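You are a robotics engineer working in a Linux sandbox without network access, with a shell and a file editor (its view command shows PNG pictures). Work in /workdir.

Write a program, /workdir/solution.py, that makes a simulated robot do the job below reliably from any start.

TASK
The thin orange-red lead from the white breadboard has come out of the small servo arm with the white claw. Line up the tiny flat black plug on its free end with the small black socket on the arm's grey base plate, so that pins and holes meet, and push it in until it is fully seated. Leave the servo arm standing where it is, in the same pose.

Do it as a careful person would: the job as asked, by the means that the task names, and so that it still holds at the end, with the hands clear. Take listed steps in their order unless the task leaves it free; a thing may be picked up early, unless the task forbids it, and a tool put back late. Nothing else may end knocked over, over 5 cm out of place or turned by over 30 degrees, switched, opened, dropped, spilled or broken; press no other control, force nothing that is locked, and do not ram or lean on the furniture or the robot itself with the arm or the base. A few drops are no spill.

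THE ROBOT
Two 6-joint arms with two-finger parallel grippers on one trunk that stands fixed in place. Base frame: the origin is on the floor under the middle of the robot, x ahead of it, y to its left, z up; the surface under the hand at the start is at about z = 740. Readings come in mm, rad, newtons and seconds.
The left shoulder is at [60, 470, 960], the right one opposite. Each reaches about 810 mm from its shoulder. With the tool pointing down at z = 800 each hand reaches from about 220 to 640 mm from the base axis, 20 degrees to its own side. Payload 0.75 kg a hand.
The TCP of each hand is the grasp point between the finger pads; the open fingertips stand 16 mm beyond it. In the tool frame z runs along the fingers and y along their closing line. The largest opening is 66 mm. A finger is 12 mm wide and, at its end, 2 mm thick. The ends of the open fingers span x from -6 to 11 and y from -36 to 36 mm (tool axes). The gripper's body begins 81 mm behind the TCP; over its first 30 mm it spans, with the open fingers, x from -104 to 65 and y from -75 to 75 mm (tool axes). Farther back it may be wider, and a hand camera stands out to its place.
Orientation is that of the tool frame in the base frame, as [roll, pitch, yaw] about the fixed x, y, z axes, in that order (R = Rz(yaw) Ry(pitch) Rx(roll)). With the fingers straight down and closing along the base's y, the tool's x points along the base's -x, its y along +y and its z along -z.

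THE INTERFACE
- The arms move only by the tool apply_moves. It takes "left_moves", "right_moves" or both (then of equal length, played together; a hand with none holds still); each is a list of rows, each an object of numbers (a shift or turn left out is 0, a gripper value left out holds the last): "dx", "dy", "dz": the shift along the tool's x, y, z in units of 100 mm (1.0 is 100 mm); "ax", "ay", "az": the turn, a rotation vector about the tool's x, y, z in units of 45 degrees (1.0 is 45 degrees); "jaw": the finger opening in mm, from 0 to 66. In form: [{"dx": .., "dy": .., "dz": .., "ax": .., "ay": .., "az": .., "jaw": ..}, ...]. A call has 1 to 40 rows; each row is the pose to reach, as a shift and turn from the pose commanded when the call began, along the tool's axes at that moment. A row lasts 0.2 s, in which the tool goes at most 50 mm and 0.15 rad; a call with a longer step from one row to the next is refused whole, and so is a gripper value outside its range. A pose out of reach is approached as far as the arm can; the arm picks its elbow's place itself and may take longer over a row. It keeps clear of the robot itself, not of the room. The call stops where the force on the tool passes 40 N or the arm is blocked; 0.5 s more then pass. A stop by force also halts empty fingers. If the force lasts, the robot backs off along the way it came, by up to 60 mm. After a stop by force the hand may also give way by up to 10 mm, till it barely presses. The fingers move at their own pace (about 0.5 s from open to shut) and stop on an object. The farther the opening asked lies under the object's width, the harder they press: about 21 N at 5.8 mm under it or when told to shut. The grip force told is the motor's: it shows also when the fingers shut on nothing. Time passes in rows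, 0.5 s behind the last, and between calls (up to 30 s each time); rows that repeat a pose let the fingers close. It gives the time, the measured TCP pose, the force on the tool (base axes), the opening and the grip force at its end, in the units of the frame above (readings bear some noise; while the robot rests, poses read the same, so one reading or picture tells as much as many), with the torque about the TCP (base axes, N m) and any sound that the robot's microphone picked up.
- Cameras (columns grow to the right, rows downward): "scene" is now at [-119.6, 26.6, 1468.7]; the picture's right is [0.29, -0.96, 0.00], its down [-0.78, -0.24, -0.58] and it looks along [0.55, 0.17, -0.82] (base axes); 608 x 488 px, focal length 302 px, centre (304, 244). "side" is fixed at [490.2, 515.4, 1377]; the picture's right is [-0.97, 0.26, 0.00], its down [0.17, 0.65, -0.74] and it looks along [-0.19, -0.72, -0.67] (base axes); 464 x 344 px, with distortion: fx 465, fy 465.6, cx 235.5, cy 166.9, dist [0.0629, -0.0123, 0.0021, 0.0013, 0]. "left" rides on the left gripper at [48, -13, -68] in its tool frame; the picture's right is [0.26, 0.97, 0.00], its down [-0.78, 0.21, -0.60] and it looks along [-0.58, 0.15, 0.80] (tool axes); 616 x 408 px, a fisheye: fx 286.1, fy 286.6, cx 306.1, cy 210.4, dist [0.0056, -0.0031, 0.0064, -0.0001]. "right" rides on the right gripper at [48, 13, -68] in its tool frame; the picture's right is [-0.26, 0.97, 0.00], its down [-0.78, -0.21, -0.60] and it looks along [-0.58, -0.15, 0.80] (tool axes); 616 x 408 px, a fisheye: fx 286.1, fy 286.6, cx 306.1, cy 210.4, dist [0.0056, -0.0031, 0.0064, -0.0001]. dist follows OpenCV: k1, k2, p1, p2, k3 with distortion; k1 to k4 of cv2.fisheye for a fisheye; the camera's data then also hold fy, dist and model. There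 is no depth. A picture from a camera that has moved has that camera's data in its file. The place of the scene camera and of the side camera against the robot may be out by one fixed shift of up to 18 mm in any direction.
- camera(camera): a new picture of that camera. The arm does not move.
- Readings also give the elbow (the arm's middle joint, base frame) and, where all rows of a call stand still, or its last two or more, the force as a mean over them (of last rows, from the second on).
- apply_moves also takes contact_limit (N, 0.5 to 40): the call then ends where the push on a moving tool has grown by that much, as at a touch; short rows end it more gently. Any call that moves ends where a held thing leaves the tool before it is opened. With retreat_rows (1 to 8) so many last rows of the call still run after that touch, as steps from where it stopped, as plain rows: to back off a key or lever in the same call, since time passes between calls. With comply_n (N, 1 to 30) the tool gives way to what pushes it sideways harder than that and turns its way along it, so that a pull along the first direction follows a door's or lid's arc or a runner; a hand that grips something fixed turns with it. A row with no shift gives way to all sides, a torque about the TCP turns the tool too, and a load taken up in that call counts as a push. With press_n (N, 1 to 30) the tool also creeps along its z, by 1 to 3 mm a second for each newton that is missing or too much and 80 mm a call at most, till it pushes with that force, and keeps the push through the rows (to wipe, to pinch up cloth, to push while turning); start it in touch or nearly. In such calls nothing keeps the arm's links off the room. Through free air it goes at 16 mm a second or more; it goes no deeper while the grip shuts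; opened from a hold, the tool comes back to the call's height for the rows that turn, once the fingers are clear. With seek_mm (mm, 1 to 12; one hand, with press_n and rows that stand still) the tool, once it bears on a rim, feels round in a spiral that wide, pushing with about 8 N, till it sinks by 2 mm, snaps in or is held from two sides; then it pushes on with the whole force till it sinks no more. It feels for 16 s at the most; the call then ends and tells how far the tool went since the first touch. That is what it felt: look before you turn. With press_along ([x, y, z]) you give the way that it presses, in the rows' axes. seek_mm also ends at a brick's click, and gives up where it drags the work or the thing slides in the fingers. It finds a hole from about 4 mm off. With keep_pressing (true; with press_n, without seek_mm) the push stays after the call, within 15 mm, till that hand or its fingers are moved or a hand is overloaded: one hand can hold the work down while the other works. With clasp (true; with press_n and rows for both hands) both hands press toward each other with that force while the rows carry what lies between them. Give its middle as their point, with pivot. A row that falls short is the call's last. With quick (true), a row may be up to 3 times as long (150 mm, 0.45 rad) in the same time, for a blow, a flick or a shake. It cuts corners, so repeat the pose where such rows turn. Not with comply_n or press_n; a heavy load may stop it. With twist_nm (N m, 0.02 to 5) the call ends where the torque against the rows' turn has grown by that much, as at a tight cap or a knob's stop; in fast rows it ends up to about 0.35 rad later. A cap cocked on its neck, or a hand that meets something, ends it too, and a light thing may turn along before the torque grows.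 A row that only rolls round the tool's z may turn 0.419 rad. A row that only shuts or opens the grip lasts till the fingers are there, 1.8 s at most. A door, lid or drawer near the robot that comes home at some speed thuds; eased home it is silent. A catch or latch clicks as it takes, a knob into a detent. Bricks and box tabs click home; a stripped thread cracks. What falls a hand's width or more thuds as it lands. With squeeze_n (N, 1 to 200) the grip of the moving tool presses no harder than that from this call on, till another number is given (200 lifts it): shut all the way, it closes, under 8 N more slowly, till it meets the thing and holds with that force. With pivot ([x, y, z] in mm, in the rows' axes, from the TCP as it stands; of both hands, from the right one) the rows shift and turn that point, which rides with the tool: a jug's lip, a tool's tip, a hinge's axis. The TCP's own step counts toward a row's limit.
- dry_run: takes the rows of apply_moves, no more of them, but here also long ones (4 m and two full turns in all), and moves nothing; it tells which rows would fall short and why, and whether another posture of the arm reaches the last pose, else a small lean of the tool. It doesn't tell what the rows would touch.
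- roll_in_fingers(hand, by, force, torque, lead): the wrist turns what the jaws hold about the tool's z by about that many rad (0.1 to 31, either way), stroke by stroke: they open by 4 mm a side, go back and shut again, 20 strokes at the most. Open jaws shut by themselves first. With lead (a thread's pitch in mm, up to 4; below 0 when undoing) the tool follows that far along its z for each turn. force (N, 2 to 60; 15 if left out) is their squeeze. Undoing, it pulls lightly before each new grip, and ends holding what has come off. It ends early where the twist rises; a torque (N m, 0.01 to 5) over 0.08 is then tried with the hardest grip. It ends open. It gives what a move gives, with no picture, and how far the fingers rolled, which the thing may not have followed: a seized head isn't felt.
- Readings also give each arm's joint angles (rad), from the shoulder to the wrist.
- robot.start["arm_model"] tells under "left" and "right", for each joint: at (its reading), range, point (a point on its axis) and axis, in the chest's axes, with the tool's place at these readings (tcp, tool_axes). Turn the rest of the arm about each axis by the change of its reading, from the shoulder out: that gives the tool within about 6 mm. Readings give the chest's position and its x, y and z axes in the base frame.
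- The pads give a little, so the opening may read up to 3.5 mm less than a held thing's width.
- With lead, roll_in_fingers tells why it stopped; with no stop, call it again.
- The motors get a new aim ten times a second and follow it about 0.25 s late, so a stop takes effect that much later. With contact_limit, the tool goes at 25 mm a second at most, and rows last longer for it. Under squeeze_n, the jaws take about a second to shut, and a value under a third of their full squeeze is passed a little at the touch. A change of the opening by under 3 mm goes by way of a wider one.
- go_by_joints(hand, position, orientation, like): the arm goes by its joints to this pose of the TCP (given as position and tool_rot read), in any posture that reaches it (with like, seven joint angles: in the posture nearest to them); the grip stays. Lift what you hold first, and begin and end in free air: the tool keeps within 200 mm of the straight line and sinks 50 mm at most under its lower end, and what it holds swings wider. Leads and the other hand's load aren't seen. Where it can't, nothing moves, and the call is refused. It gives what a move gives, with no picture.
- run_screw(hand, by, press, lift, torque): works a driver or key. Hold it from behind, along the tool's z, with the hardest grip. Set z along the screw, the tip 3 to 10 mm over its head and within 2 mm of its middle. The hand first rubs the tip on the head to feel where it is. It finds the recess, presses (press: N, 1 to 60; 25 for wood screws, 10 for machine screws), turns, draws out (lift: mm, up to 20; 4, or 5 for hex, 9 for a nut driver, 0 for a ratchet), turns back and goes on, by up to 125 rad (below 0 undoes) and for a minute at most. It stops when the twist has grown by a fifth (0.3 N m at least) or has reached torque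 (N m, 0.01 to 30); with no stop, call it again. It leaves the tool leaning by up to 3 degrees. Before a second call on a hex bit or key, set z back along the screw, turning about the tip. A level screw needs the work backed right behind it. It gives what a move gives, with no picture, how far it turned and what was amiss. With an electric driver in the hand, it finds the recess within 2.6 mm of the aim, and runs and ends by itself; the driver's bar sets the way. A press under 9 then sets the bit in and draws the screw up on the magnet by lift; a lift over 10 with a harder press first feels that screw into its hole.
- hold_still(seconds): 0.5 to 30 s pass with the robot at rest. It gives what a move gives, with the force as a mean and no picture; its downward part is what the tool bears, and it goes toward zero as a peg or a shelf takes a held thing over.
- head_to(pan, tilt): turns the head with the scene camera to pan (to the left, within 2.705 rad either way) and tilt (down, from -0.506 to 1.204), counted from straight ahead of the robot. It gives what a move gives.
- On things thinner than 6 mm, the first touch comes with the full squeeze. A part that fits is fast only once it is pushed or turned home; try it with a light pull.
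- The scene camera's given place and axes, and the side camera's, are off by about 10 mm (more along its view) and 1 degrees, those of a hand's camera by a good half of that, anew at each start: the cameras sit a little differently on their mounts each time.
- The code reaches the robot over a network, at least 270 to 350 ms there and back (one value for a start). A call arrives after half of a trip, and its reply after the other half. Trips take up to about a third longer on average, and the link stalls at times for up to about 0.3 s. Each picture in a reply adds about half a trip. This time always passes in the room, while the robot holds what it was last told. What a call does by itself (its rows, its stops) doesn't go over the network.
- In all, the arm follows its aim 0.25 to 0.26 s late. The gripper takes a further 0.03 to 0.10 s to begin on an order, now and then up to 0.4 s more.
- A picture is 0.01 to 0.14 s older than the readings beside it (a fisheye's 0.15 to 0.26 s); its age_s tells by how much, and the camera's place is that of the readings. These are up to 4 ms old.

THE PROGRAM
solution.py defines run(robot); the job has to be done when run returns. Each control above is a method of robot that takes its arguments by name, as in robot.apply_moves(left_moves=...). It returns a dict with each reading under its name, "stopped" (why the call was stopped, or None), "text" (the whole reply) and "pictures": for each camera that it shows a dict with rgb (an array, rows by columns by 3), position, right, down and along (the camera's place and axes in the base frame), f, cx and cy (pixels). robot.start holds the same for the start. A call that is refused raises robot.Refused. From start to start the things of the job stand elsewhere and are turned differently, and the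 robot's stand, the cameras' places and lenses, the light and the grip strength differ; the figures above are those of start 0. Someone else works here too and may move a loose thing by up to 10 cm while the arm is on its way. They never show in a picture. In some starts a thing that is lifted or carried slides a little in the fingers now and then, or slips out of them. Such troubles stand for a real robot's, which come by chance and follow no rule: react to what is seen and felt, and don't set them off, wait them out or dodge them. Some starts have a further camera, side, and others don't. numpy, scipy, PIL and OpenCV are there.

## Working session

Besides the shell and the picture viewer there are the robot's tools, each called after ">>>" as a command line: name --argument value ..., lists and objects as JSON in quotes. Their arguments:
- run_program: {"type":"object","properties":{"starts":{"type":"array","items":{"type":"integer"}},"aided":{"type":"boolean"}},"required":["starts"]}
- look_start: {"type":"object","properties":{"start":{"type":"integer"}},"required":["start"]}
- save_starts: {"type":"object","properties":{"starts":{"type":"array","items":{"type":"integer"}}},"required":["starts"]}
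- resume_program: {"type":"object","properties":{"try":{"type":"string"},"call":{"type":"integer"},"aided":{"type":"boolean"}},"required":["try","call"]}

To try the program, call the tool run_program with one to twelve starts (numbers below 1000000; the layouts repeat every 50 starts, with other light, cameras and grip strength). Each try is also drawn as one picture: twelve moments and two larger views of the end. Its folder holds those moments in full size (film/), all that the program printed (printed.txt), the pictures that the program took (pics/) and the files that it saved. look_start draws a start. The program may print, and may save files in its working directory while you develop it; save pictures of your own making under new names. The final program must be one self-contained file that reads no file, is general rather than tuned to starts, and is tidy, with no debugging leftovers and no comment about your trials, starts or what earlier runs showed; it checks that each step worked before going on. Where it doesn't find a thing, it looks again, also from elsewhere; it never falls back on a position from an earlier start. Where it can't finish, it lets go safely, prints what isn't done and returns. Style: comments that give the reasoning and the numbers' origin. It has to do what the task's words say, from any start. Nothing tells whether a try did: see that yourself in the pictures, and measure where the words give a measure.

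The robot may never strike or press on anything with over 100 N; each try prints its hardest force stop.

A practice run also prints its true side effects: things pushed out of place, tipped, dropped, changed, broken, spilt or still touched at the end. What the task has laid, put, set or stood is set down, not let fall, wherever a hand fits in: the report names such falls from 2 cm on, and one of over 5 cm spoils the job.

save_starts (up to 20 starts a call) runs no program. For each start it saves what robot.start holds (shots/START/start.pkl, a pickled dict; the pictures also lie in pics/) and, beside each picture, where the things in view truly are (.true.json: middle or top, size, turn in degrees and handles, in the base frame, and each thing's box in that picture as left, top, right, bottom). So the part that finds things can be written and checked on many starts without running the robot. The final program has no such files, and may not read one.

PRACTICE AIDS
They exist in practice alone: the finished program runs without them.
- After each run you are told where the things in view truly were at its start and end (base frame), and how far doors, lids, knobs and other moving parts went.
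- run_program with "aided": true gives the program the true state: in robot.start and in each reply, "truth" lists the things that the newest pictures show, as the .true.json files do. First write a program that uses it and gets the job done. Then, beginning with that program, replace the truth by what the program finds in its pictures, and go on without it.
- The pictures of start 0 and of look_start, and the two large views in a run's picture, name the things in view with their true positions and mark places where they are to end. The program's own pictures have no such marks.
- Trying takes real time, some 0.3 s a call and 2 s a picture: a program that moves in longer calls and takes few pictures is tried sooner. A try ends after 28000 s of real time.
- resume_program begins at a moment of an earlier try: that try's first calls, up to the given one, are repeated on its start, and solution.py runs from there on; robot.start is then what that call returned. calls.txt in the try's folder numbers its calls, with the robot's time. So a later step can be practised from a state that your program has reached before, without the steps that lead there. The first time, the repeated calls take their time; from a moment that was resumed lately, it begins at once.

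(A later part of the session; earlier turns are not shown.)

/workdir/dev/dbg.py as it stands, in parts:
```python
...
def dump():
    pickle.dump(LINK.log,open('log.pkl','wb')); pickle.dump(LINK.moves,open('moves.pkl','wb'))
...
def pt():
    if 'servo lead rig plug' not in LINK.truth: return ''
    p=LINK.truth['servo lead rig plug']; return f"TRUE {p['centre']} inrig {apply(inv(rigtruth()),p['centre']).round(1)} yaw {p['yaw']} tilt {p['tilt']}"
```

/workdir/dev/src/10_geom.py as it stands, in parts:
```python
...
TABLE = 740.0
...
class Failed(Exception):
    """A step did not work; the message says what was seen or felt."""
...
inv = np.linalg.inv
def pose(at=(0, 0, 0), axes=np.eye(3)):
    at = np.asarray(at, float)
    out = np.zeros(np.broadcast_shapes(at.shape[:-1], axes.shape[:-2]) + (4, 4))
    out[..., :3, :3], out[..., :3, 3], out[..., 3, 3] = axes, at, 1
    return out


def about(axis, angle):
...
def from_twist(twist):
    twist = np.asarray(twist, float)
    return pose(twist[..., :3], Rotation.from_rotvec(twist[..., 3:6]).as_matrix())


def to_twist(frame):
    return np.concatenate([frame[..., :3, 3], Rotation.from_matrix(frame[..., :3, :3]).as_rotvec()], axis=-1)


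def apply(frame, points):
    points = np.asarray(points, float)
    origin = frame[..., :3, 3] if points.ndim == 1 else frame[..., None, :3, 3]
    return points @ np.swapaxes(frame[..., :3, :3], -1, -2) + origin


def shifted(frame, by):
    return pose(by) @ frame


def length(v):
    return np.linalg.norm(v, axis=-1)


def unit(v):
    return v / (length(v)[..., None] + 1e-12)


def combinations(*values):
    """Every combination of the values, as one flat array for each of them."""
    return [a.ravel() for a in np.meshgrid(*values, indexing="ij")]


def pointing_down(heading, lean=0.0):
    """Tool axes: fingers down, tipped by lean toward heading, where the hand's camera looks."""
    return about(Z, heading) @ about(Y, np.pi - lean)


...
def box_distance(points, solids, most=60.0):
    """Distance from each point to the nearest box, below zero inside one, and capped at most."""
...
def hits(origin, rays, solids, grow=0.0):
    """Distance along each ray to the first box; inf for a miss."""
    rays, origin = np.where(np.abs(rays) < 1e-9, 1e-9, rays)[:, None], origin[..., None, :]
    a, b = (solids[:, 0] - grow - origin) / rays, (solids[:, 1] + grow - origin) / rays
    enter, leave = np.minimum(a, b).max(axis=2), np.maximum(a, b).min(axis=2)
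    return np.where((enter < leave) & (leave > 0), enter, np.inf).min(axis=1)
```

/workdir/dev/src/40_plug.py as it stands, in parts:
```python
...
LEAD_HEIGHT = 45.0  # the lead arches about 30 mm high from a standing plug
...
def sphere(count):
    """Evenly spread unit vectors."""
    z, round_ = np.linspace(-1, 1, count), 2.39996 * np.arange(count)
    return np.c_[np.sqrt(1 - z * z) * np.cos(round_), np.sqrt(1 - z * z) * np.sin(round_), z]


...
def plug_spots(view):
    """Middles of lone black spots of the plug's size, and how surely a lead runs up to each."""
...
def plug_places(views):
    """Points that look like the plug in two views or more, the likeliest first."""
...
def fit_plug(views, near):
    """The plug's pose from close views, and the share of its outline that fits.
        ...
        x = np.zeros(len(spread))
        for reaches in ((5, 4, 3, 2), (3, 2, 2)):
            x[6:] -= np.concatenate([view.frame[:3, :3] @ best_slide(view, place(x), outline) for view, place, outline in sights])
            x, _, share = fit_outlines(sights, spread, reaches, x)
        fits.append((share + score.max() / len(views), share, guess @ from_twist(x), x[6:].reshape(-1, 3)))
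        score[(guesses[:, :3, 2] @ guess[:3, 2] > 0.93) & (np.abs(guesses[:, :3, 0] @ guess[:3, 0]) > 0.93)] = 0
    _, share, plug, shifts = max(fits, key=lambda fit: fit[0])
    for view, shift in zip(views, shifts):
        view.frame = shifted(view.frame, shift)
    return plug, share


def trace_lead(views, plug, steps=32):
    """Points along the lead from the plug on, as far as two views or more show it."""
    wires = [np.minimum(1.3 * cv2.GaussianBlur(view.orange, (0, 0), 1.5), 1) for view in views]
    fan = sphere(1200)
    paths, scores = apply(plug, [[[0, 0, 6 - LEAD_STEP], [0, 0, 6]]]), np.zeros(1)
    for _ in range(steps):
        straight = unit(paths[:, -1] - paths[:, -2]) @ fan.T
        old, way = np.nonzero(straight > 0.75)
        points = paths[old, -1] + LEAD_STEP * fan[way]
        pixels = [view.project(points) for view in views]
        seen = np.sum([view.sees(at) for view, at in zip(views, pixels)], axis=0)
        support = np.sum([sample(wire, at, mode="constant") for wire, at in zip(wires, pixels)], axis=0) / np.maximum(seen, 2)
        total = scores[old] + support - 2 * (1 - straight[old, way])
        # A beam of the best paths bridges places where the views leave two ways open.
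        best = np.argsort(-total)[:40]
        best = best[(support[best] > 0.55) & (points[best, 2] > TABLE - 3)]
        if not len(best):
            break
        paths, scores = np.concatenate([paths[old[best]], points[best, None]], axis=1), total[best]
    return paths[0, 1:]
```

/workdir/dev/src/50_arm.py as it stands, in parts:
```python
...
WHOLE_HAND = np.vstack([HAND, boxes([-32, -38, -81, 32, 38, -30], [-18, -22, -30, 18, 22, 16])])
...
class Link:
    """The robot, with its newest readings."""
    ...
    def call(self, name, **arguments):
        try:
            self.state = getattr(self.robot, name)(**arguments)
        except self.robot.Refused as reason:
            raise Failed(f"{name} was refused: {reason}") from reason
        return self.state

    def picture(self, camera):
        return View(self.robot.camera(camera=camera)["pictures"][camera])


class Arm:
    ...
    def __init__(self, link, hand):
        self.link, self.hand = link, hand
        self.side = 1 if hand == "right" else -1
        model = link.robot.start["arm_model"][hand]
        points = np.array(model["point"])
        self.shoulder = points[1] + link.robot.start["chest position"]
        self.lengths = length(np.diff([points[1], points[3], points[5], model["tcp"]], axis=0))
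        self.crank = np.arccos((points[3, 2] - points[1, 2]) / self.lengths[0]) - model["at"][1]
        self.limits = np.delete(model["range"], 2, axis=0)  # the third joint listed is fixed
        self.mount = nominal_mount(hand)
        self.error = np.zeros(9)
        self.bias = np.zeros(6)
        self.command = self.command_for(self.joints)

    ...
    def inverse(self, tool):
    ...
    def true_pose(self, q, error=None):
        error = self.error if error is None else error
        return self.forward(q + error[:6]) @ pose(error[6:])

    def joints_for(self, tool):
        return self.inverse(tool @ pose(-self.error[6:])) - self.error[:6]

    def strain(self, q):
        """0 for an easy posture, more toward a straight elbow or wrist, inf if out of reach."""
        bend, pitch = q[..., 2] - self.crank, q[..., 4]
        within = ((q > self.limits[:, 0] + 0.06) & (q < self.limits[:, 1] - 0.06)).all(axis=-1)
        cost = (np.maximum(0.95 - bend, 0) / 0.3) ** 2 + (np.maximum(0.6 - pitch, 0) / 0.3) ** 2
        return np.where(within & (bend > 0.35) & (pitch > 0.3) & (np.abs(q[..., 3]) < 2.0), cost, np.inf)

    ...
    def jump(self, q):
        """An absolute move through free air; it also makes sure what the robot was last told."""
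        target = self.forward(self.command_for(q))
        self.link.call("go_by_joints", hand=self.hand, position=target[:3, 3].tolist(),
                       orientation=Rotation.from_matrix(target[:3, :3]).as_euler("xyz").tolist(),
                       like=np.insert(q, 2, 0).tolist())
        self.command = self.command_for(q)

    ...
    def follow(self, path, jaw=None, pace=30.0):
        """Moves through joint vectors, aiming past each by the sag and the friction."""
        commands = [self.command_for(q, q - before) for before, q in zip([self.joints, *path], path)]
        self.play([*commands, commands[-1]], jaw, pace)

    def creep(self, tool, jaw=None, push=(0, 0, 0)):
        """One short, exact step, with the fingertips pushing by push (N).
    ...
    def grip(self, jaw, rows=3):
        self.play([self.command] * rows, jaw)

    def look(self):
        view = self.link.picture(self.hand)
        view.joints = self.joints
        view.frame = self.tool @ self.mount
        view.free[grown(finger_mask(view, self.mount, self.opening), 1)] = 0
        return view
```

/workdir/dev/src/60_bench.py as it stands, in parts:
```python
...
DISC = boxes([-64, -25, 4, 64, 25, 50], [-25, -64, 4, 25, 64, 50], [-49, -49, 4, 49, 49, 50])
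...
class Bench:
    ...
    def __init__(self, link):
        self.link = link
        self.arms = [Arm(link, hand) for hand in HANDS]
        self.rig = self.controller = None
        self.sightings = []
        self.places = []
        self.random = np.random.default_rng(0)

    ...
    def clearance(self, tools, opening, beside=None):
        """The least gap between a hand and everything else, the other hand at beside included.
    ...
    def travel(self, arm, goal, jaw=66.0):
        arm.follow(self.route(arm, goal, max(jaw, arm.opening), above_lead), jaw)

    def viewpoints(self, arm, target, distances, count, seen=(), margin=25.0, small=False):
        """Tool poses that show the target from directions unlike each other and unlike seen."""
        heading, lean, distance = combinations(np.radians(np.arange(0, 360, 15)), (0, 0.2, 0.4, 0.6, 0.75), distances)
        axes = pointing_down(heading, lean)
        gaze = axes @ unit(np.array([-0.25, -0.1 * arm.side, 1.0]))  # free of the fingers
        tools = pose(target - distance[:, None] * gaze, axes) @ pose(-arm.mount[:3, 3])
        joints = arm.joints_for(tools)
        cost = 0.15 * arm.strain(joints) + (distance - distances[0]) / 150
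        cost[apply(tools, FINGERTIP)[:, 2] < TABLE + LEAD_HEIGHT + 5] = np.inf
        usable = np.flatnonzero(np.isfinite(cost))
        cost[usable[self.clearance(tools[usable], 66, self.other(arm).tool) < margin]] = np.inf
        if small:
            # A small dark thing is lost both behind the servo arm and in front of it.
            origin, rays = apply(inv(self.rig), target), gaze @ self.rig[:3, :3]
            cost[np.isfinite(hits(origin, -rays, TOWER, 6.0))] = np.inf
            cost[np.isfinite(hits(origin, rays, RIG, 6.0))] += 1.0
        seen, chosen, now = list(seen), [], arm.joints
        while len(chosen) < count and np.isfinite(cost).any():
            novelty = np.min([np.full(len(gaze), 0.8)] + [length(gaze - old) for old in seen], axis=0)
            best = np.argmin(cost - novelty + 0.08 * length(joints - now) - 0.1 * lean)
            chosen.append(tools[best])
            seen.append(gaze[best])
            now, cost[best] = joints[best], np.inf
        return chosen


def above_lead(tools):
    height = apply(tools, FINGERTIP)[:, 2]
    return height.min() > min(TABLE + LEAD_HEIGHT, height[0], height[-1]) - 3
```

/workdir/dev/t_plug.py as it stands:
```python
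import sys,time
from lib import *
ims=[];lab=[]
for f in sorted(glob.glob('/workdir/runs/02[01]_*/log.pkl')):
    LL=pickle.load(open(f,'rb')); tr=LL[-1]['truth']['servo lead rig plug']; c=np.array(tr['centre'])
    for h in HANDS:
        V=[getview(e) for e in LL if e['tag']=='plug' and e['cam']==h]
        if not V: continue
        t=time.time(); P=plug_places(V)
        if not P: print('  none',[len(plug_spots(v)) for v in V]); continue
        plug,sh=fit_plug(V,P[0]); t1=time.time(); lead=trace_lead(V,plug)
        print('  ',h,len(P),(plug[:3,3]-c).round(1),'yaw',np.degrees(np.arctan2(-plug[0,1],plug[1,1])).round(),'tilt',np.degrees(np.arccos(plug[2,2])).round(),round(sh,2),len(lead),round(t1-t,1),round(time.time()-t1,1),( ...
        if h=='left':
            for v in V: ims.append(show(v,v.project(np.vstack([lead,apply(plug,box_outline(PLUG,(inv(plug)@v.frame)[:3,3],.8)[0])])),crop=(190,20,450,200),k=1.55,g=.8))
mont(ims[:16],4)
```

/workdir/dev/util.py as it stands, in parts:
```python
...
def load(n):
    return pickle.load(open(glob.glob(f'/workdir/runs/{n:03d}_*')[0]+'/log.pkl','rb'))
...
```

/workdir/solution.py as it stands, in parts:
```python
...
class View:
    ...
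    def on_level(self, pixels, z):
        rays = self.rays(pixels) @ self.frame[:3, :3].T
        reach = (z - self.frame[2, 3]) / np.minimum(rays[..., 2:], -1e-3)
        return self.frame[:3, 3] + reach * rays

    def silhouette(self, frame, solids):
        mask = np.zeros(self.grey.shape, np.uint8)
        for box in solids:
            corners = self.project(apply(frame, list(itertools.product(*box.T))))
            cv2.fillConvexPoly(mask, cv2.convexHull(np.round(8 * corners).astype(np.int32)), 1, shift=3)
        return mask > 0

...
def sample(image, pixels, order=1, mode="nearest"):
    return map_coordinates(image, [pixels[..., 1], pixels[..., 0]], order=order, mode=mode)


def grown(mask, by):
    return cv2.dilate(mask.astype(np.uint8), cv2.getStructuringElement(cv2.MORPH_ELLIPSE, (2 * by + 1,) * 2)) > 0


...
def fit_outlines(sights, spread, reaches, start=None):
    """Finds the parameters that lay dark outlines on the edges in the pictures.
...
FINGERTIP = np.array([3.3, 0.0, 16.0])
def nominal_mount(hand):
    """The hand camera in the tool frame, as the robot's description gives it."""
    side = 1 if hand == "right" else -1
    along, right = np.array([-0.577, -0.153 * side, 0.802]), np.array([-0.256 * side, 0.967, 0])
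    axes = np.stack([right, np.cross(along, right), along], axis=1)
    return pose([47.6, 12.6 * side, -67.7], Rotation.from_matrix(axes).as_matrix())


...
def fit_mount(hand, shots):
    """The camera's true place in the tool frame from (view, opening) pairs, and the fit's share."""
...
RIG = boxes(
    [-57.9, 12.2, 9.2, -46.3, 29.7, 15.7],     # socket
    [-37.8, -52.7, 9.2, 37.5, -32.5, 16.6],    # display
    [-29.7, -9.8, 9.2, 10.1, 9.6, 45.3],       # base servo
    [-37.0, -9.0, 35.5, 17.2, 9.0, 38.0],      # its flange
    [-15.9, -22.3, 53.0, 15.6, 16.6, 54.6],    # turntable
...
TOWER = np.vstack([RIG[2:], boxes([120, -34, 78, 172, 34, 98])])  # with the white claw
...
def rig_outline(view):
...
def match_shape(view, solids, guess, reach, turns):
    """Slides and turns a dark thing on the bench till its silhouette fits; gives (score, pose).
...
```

```bash
cd /workdir/dev; python3 - <<'EOF'
s=open('/workdir/dev/src/40_plug.py').read()
s=s.replace('''        view.frame = shifted(view.frame, shift)
    return plug, share''','''        view.frame = shifted(view.frame, shift)
    # The flat faces are square, so only the lead tells which side is the top.
    sides = plug @ pose(axes=about(X, np.arange(4) * np.pi / 2))
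    return max(sides, key=lambda side: trace_lead(views, side, 6)[1] + 0.5 * side[2, 2]), share''')
s=s.replace('''    return paths[0, 1:]''','''    return paths[0, 1:], scores[0]''').replace('steps=32','steps=45').replace('as far as two views or more show it."""','as far as two views or more show it, and their score."""')
open('/workdir/dev/src/40_plug.py','w').write(s)
s=open('/workdir/dev/src/60_bench.py').read()
a=s.index('    def viewpoints'); b=s.index('def above_lead')
s=s[:a]+'''    def park(self, arm):
        self.travel(arm, arm.rest)

    def view_of(self, arm, target, distances, earlier=(), margin=25.0, small=False):
        """Goes to look at the target, from a direction unlike those of the earlier views."""
        heading, lean, distance = combinations(np.radians(np.arange(0, 360, 15)), (0, 0.2, 0.4, 0.6, 0.75), distances)
        axes = pointing_down(heading, lean)
        gaze = axes @ unit(np.array([-0.25, -0.1 * arm.side, 1.0]))  # free of the fingers
        tools = pose(target - distance[:, None] * gaze, axes) @ pose(-arm.mount[:3, 3])
        joints, beside = arm.joints_for(tools), self.other(arm).tool
        cost = 0.15 * arm.strain(joints) + (distance - distances[0]) / 200 + 0.08 * length(joints - arm.joints) - 0.1 * lean
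        cost -= np.min([np.full(len(gaze), 0.8)] + [length(gaze - unit(target - view.frame[:3, 3])) for view in earlier], axis=0)
        cost[apply(tools, FINGERTIP)[:, 2] < TABLE + LEAD_HEIGHT + 5] = np.inf
        for frame, solids in [(beside, WHOLE_HAND)] + [(self.rig, TOWER)] * small:
            # A dark thing is lost both behind another one and in front of it.
            origin, rays = apply(inv(frame), target), gaze @ frame[:3, :3]
            cost[np.isfinite(hits(origin, -rays, solids, 6.0))] = np.inf
            cost[np.isfinite(hits(origin, rays, solids, 10.0))] += 1.0
        if small:
            cost += np.isfinite(hits(origin, rays, RIG[:2], 10.0)) - 0.5 * np.minimum(lean, 0.6)
        for best in np.argsort(cost)[:np.isfinite(cost).sum()]:
            if self.clearance(tools[best], 66, beside) > margin:
                self.travel(arm, tools[best])
                return arm.look()
        raise Failed(f"the {arm.hand} hand cannot get a view of {np.round(target)}")


'''+s[b:]
s=s.replace('''        self.sightings = []
        self.places = []
''','')
open('/workdir/dev/src/60_bench.py','w').write(s)
s=open('/workdir/dev/src/50_arm.py').read()
s=s.replace('''        self.mount = nominal_mount(hand)
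''','''        self.rest = pose([380, self.shoulder[1], TABLE + 260], pointing_down(0))
        self.mount = nominal_mount(hand)
''')
open('/workdir/dev/src/50_arm.py','w').write(s)
EOF
sed -i 's/lead=trace_lead(V,plug)/lead=trace_lead(V,plug)[0]/' t_plug.py
cat > src/70_survey.py <<'EOF'


# ---------------------------------------------------------------- finding things

# How far an arm may be off: the described 2 to 6 degrees lie mostly in the wrist.
ERROR_SPREAD = np.array([0.015, 0.015, 0.015, 0.04, 0.04, 0.04, 0.5, 0.5, 1.5])
RIG_MIDDLE = np.array([15.0, 0.0, 45.0])


def on_bench(place):
    return pose([place[0], place[1], TABLE], about(Z, place[2]))


def within_reach(points):
    return (points[..., 0] > 240) & (points[..., 0] < 760) & (np.abs(points[..., 1]) < 450)


class Survey(Bench):
    """The bench together with the means to find what is on it.

    The servo arm doubles as a calibration target: each view of it gives the hand's true
    pose against it, and all such sightings together give its place and the arms' errors.
    """

    def __init__(self, link):
        super().__init__(link)
        self.sightings, self.places, self.misfit = [], np.zeros((0, 3)), 0.0
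        self.recent = []

    def survey(self):
        for arm in self.arms:
            arm.jump(arm.inverse(arm.rest))
        trouble = "the scene camera does not show the servo arm"
        for pan, tilt in ((0.0, 0.9), (-0.25, 1.05)):
            self.link.call("head_to", pan=pan, tilt=tilt)
            scene = self.link.picture("scene")
            for rig in self.rig_candidates(scene):
                self.rig, self.controller = rig, self.controller_in(scene, rig)
                try:
                    for arm in self.by_distance(rig[:3, 3]):
                        self.calibrate(arm)
                except Failed as failure:
                    trouble = str(failure)
                    self.park(arm)
                    continue
                # The scene camera misplaces the breadboard by about as much as the servo arm.
                self.controller = shifted(self.controller, np.clip((self.rig - rig)[:3, 3], -20, 20) / 2)
                return
        raise Failed(trouble)

    def by_distance(self, point):
        return sorted(self.arms, key=lambda arm: length(arm.shoulder - point))

    def rig_candidates(self, scene):
        turns, found = np.radians(np.arange(0, 360, 8)), []
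        for seed in itertools.product((350, 550), (-300, -100, 100, 300), [0]):
            _, rig = match_shape(scene, RIG, on_bench(seed), 110, turns)
            score, rig = match_shape(scene, RIG, rig, 20, turns)
            in_camera = inv(scene.frame) @ rig
            sight = (scene, lambda x: in_camera @ pose([*x[:2], 0], about(Z, x[2])), rig_outline(scene))
            found.append((score + fit_outlines([sight], [10, 10, 0.1], (3, 2, 2))[2], rig))
        best = []
        for _, rig in sorted(found, key=lambda entry: -entry[0]):
            if within_reach(rig[:3, 3]) and all(length((rig - old)[:3, 3]) > 30 for old in best):
                best.append(rig)
        return best[:2]

    def controller_in(self, scene, rig):
        scene = copy.copy(scene)
        taken = scene.silhouette(rig, RIG)
        for arm in self.arms:
            taken |= scene.silhouette(arm.tool, WHOLE_HAND)
        scene.grey = np.where(grown(taken, 8), scene.bench.mean(), scene.grey)
        found = [match_shape(scene, DISC, on_bench(seed), 110, [0.0])
                 for seed in itertools.product((450, 650), range(-300, 301, 200), [0])]
        return max(found, key=lambda entry: entry[0] + within_reach(entry[1][:3, 3]))[1]

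    def calibrate(self, arm):
        """Finds where the arm's camera sits on the hand, and where the hand truly is."""
        views, fitted, mounted = [], 0, False
        while fitted < 4:
            if len(views) == fitted + 3:
                raise Failed(f"the {arm.hand} hand's pictures do not match the servo arm")
            view = self.view_of(arm, apply(self.rig, RIG_MIDDLE), (250, 280, 310), views, margin=45.0)
            views.append(view)
            if not mounted:
                # Two openings tell the camera's distance from the fingers.
                shots = [(view, arm.opening)]
                arm.grip(30)
                mount, share = fit_mount(arm.hand, shots + [(arm.look(), arm.opening)])
                if share < 0.75:
                    continue
                arm.mount, mounted = mount, True
            fitted += self.sight_rig(arm, view)
        self.recent += [(arm, view) for view in views]
        self.park(arm)

    def sight_rig(self, arm, view):
        """Takes in a view of the whole servo arm; tells whether the model fitted it."""
        view.frame = arm.true_pose(view.joints) @ arm.mount
        for reach, turns in ((60, range(-10, 11, 5)), (130, range(0, 360, 8))):
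            _, guess = match_shape(view, RIG, self.rig, reach, np.radians(turns))
            _, guess = match_shape(view, RIG, guess, 25, np.radians(range(-12, 13, 4)))
            in_camera = inv(view.frame) @ guess @ pose(RIG_MIDDLE)
            sight = (view, lambda x: in_camera @ from_twist(x) @ pose(-RIG_MIDDLE), rig_outline(view))
            fits = [fit_outlines([sight], np.repeat([10, 0.06], 3), (12, 10, 7, 5, 3, 2, 2), np.r_[offset, 0, 0, 0])
                    for offset in np.vstack([np.zeros(3), 8 * sphere(6)])]
            x, covariance, share = max(fits, key=lambda fit: fit[2])
            if share > 0.75:
                # Beyond the fit's own doubt, the arm's model is good to 0.5 mm and 0.2 degrees.
                weight = np.linalg.cholesky(inv(4 * covariance + np.diag(np.repeat([0.5, 0.0035], 3) ** 2))).T
                self.add_sighting(arm, view.joints, arm.mount @ in_camera @ from_twist(x), weight)
                return True
        return False

    def add_sighting(self, arm, joints, in_tool, weight):
        def residuals(x):
            errors, places = x[:18].reshape(2, 9), x[18:].reshape(-1, 3)
            misses = [w @ to_twist(inv(on_bench(places[k]) @ pose(RIG_MIDDLE)) @ a.true_pose(q, errors[self.arms.index(a)]) @ seen)
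                      for a, q, seen, w, k in self.sightings]
            return np.concatenate([*misses, *(errors / ERROR_SPREAD)])

        def solve(places):
            self.sightings[-1][-1] = len(places) - 1
            start = np.concatenate([*(a.error for a in self.arms), *places])
            return least_squares(residuals, start, x_scale="jac")

        self.sightings.append([arm, joints, in_tool, weight, 0])
        fit = solve(self.places) if len(self.places) else None
        if fit is None or fit.cost > self.misfit + 40:
            # No error of the arms explains this sighting: the servo arm stands somewhere new.
            rig = arm.true_pose(joints) @ in_tool @ pose(-RIG_MIDDLE)
            fit = solve([*self.places, [*rig[:2, 3], np.arctan2(rig[1, 0], rig[0, 0])]])
        self.arms[0].error, self.arms[1].error = fit.x[:18].reshape(2, 9)
        self.places, self.misfit = fit.x[18:].reshape(-1, 3), fit.cost
        self.rig = on_bench(self.places[-1])

    def could_be_plug(self, points):
        return (within_reach(points) & (box_distance(apply(inv(self.rig), points), np.vstack([RIG, TOWER])) > 3)
                & (length(apply(inv(self.controller), points)[..., :2]) > 140))

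    def likely_places(self):
        """Where on the bench the recent views suggest the plug, the likeliest first."""
        points, weights = np.zeros((0, 3)), np.zeros(0)
        for arm, view in self.recent:
            view.frame = arm.true_pose(view.joints) @ arm.mount
            pixels, sure = plug_spots(view)
            found = view.on_level(pixels, TABLE + 6)
            keep = self.could_be_plug(found) & ~sample(grown(view.silhouette(self.rig, np.vstack([RIG, TOWER])), 3), pixels, order=0)
            points, weights = np.vstack([points, found[keep]]), np.r_[weights, sure[keep]]
        places = []
        while len(points):
            close = length(points[:, None] - points) < 20
            best = np.argmax(close @ weights + 0.1 * weights)
            if close[best] @ weights > 0.5:
                places.append(points[best])
            points, weights = points[~close[best]], weights[~close[best]]
        return places

    def find_plug(self):
        """Searches the bench for the plug; gives the arm that saw it closely, its pose and its lead."""
        here, there = self.rig[:3, 3], self.controller[:3, 3]
        across = np.cross(unit(there - here), [0, 0, 100])
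        for share, side in ((0.35, -0.7), (0.3, 0.5), (0, -1), (0, 1), (0.6, -1.5), (-0.3, 0), (0.6, 1.2)):
            target = here + share * (there - here) + side * across
            target[0] = np.clip(target[0], 320, 600)
            arm, views = self.take_turn(target), []
            for _ in range(2):
                views.append(self.view_of(arm, target, (280, 320, 360), views))
            self.recent += [(arm, view) for view in views]
            places, self.recent = self.likely_places(), []
            for place in places[:2]:
                arm = self.take_turn(place)
                try:
                    return (arm, *self.inspect(arm, place))
                except Failed as failure:
                    print(failure)
        raise Failed("the plug is nowhere to be seen")

    def take_turn(self, point):
        arm, other = self.by_distance(point)
        self.park(other)
        return arm

    def inspect(self, arm, near):
        """The plug's pose and its lead, from three close views that agree."""
        views = []
        for _ in range(6):
            views.append(self.view_of(arm, near + [0, 0, 8], (150, 180, 215), views[-3:], small=True))
            self.recent.append((arm, views[-1]))
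            places = [p for p in plug_places(views[-3:]) if self.could_be_plug(p) and length(p - near) < 130]
            places.sort(key=lambda place: length(place - near) > 25)
            if len(views) < 3:
                continue
            if not places and len(views) > 3:
                break
            for place in places[:2]:
                trial = [copy.copy(view) for view in views[-3:]]
                plug, share = fit_plug(trial, place)
                lead, _ = trace_lead(trial, plug)
                if len(lead) > 5 and share > 0.6:
                    aimed, near = length(place - near) < 40, place
                    if aimed and share > 1.0 - 0.04 * len(views):
                        return plug, lead
                    break
        raise Failed(f"close views show no plug near {np.round(near)}")
EOF
sed -i '1s/^/import copy\n/' src/10_geom.py
python3 - <<'EOF'
s=open('/workdir/dev/src/60_bench.py').read()
s=s.replace('''        self.travel(arm, arm.rest)''','''        if length((arm.tool - arm.rest)[:3, 3]) > 50:
            self.travel(arm, arm.rest)''')
open('/workdir/dev/src/60_bench.py','w').write(s)
s=open('/workdir/dev/src/10_geom.py').read()
open('/workdir/dev/src/10_geom.py','w').write(s)
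EOF
cat >> dbg.py <<'EOF'
def store(B,name,**k):
    L=B.link; L.call('hold_still',seconds=0.5)
    d={a:b for a,b in B.__dict__.items() if a not in('link','arms','recent','sightings')}
    pickle.dump(dict(bench=d,arms=[{a:b for a,b in A.__dict__.items() if a!='link'} for A in B.arms],sight=[[B.arms.index(s[0])]+s[1:] for s in B.sightings],truth=L.truth,k=k,start={a:L.robot.start[a] for a in('arm_model','chest position')}),open(name,'wb')); print('stored',name,L.n)
def restore(robot,path,cls):
    st=pickle.load(open('/workdir/runs/'+path,'rb')); robot.start.update(st['start']); L=Link(robot); L.truth={**st['truth'],**L.truth}; B=cls(L); B.__dict__.update(st['bench'])
    for A,d in zip(B.arms,st['arms']): A.__dict__.update(d)
    B.sightings=[[B.arms[s[0]]]+s[1:] for s in st['sight']]
    return B,st['k']
def pp(T): return f"{T[:3,3].round(1)} yaw {np.degrees(np.arctan2(-T[0,1],T[1,1])):.0f} tilt {np.degrees(np.arccos(np.clip(abs(T[2,2]),0,1))):.0f}"
EOF
cat > y2.py <<'EOF'
def run(robot):
    L=Link(robot); B=Survey(L)
    try:
        B.survey(); print(B.places,B.misfit,B.controller[:3,3],[a.error for a in B.arms])
        A,plug,lead=B.find_plug(); print(A.hand,pp(plug),len(lead),pt())
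        store(B,'s.pkl',plug=plug,lead=lead)
        k=min(32,len(lead)-3); t=lead[k+2]-lead[k-2]; T=pose([*lead[k][:2],741.],pointing_down(np.arctan2(t[1],t[0]),0))@pose(-FINGERTIP); print(lead[k],pp(T))
        B.travel(A,shifted(T,[0,0,45]),20)
        for z in (25,10,5,2,0,0): A.creep(shifted(T,[0,0,z]))
        A.creep(T,push=(0,0,-2)); A.grip(0,5); A.look(); print(A.opening,pt())
        for d,a in (([0,0,8],0),([-30,20,8],0),([0,50,8],0),([0,50,8],.6),([0,50,8],-.6),([0,50,40],-.6),([0,50,100],-.6),([0,50,100],.6),([0,50,8],.6),([0,0,60],0),([0,0,8],0)):
            M=pose(T[:3,3]+d,about(Z,a))@pose(-T[:3,3]); A.follow([A.joints_for(M@T)],pace=8); A.look(); L.picture('scene'); print(d,a,A.opening,pp(M@plug),pt())
    finally: dump()
EOF
cat src/*.py dbg.py y2.py > ../solution.py
```

```text
(no output)
```

>>> run_program --starts '[5]' --aided true

```text
start 5: the program crashed; ended at 9 s after 6 calls; force stops 0; side effects: none; picture: runs/022_start5/film.png
truly, at the start (base frame, mm): servo lead rig plug middle [381.0, 77.0, 746.0], turned 31.0 degrees; servo claw rig middle [359.0, -158.0, 765.0], turned 98.0 degrees; claw finger middle [359.0, -18.0, 828.0], turned to 17.5 degrees (shut 0.0, open 35.0); claw turntable middle [363.0, -158.0, 815.0], turned to -0.0 degrees (shut -75.0, open 75.0); claw thumb middle [319.0, -24.0, 828.0], turned to 17.5 degrees (shut 0.0, open 35.0); claw boom middle [361.0, -111.0, 826.0], turned to -0.0 degrees (shut -25.0, open 50.0); claw wrist middle [351.0, -58.0, 815.0], turned to 0.0 degrees (shut -75.0, open 75.0); tilt knob middle [513.0, 219.0, 769.0], turned to -50.0 degrees (shut -150.0, open 150.0); roll knob middle [494.0, 244.0, 769.0], turned to -0.0 degrees (shut -150.0, open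 150.0); claw knob middle [533.0, 194.0, 769.0], turned to 0.0 degrees (shut -150.0, open 150.0); pan knob middle [474.0, 269.0, 769.0], turned to 0.0 degrees (shut -150.0, open 150.0); servo lead middle [543.0, 157.0, 761.0]; knob board middle [522.0, 237.0, 760.0], turned -52.0 degrees; crocodile clip middle [550.0, 312.0, 800.0], turned -142.0 degrees; claw wire middle [566.0, 294.0, 798.0]; crocodile clip middle [608.0, 238.0, 793.0], turned -142.0 degrees
truly, at the end (base frame, mm): servo lead rig plug middle [381.0, 77.0, 746.0], turned 31.0 degrees; servo claw rig middle [359.0, -158.0, 765.0], turned 98.0 degrees; crocodile clip middle [550.0, 312.0, 800.0], turned -142.0 degrees; roll wire middle [553.0, 316.0, 793.0]; pan wire middle [555.0, 315.0, 794.0]; stripboard middle [475.0, -645.0, 748.0], turned -84.0 degrees; claw wire middle [566.0, 294.0, 798.0]; tilt wire middle [599.0, 280.0, 801.0]; weight disc middle [598.0, 313.0, 768.0], turned -102.0 degrees; pliers middle [557.0, -665.0, 748.0], turned -94.0 degrees; breadboard middle [634.0, 321.0, 806.0], turned -142.0 degrees; claw turntable middle [363.0, -158.0, 815.0], turned to -0.0 degrees (shut -75.0, open 75.0); fibreboard base plate middle [632.0, 401.0, 742.0], turned -113.0 degrees; knob board middle [522.0, 237.0, 760.0], turned -52.0 degrees; test cube middle [650.0, -385.0, 748.0], turned -78.0 degrees; crocodile clip middle [608.0, 238.0, 793.0], turned -142.0 degrees
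truly, parts that move: claw finger turns from 0 (shut) to 35 (open) degrees: 17.5 at the start, 17.5 to 17.5 on the way, 17.5 at the end; claw turntable turns from -75 (shut) to 75 (open) degrees: -0 at the start, -0 to -0 on the way, -0 at the end; claw thumb turns from 0 (shut) to 35 (open) degrees: 17.5 at the start, 17.5 to 17.5 on the way, 17.5 at the end; claw boom turns from -25 (shut) to 50 (open) degrees: -0 at the start, -0 to -0 on the way, -0 at the end; claw wrist turns from -75 (shut) to 75 (open) degrees: 0 at the start, 0 to 0 on the way, 0 at the end; tilt knob turns from -150 (shut) to 150 (open) degrees: -50 at the start, -50 to -50 on the way, -50 at the end; roll knob turns from -150 (shut) to 150 (open) degrees: -0 at the start, -0 to -0 on the way, -0 at the end; claw knob turns from -150 (shut) to 150 (open) degrees: 0 at the start, 0 to 0 on the way, 0 at the end
Traceback (most recent call last):
  File "solution.py", line 1076, in run
    B.survey(); print(B.places,B.misfit,B.controller[:3,3],[a.error for a in B.arms])
    ~~~~~~~~^^
  File "solution.py", line 868, in survey
    raise Failed(trouble)
<run_path>.Failed: the left hand cannot get a view of [606. 260. 785.]
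```

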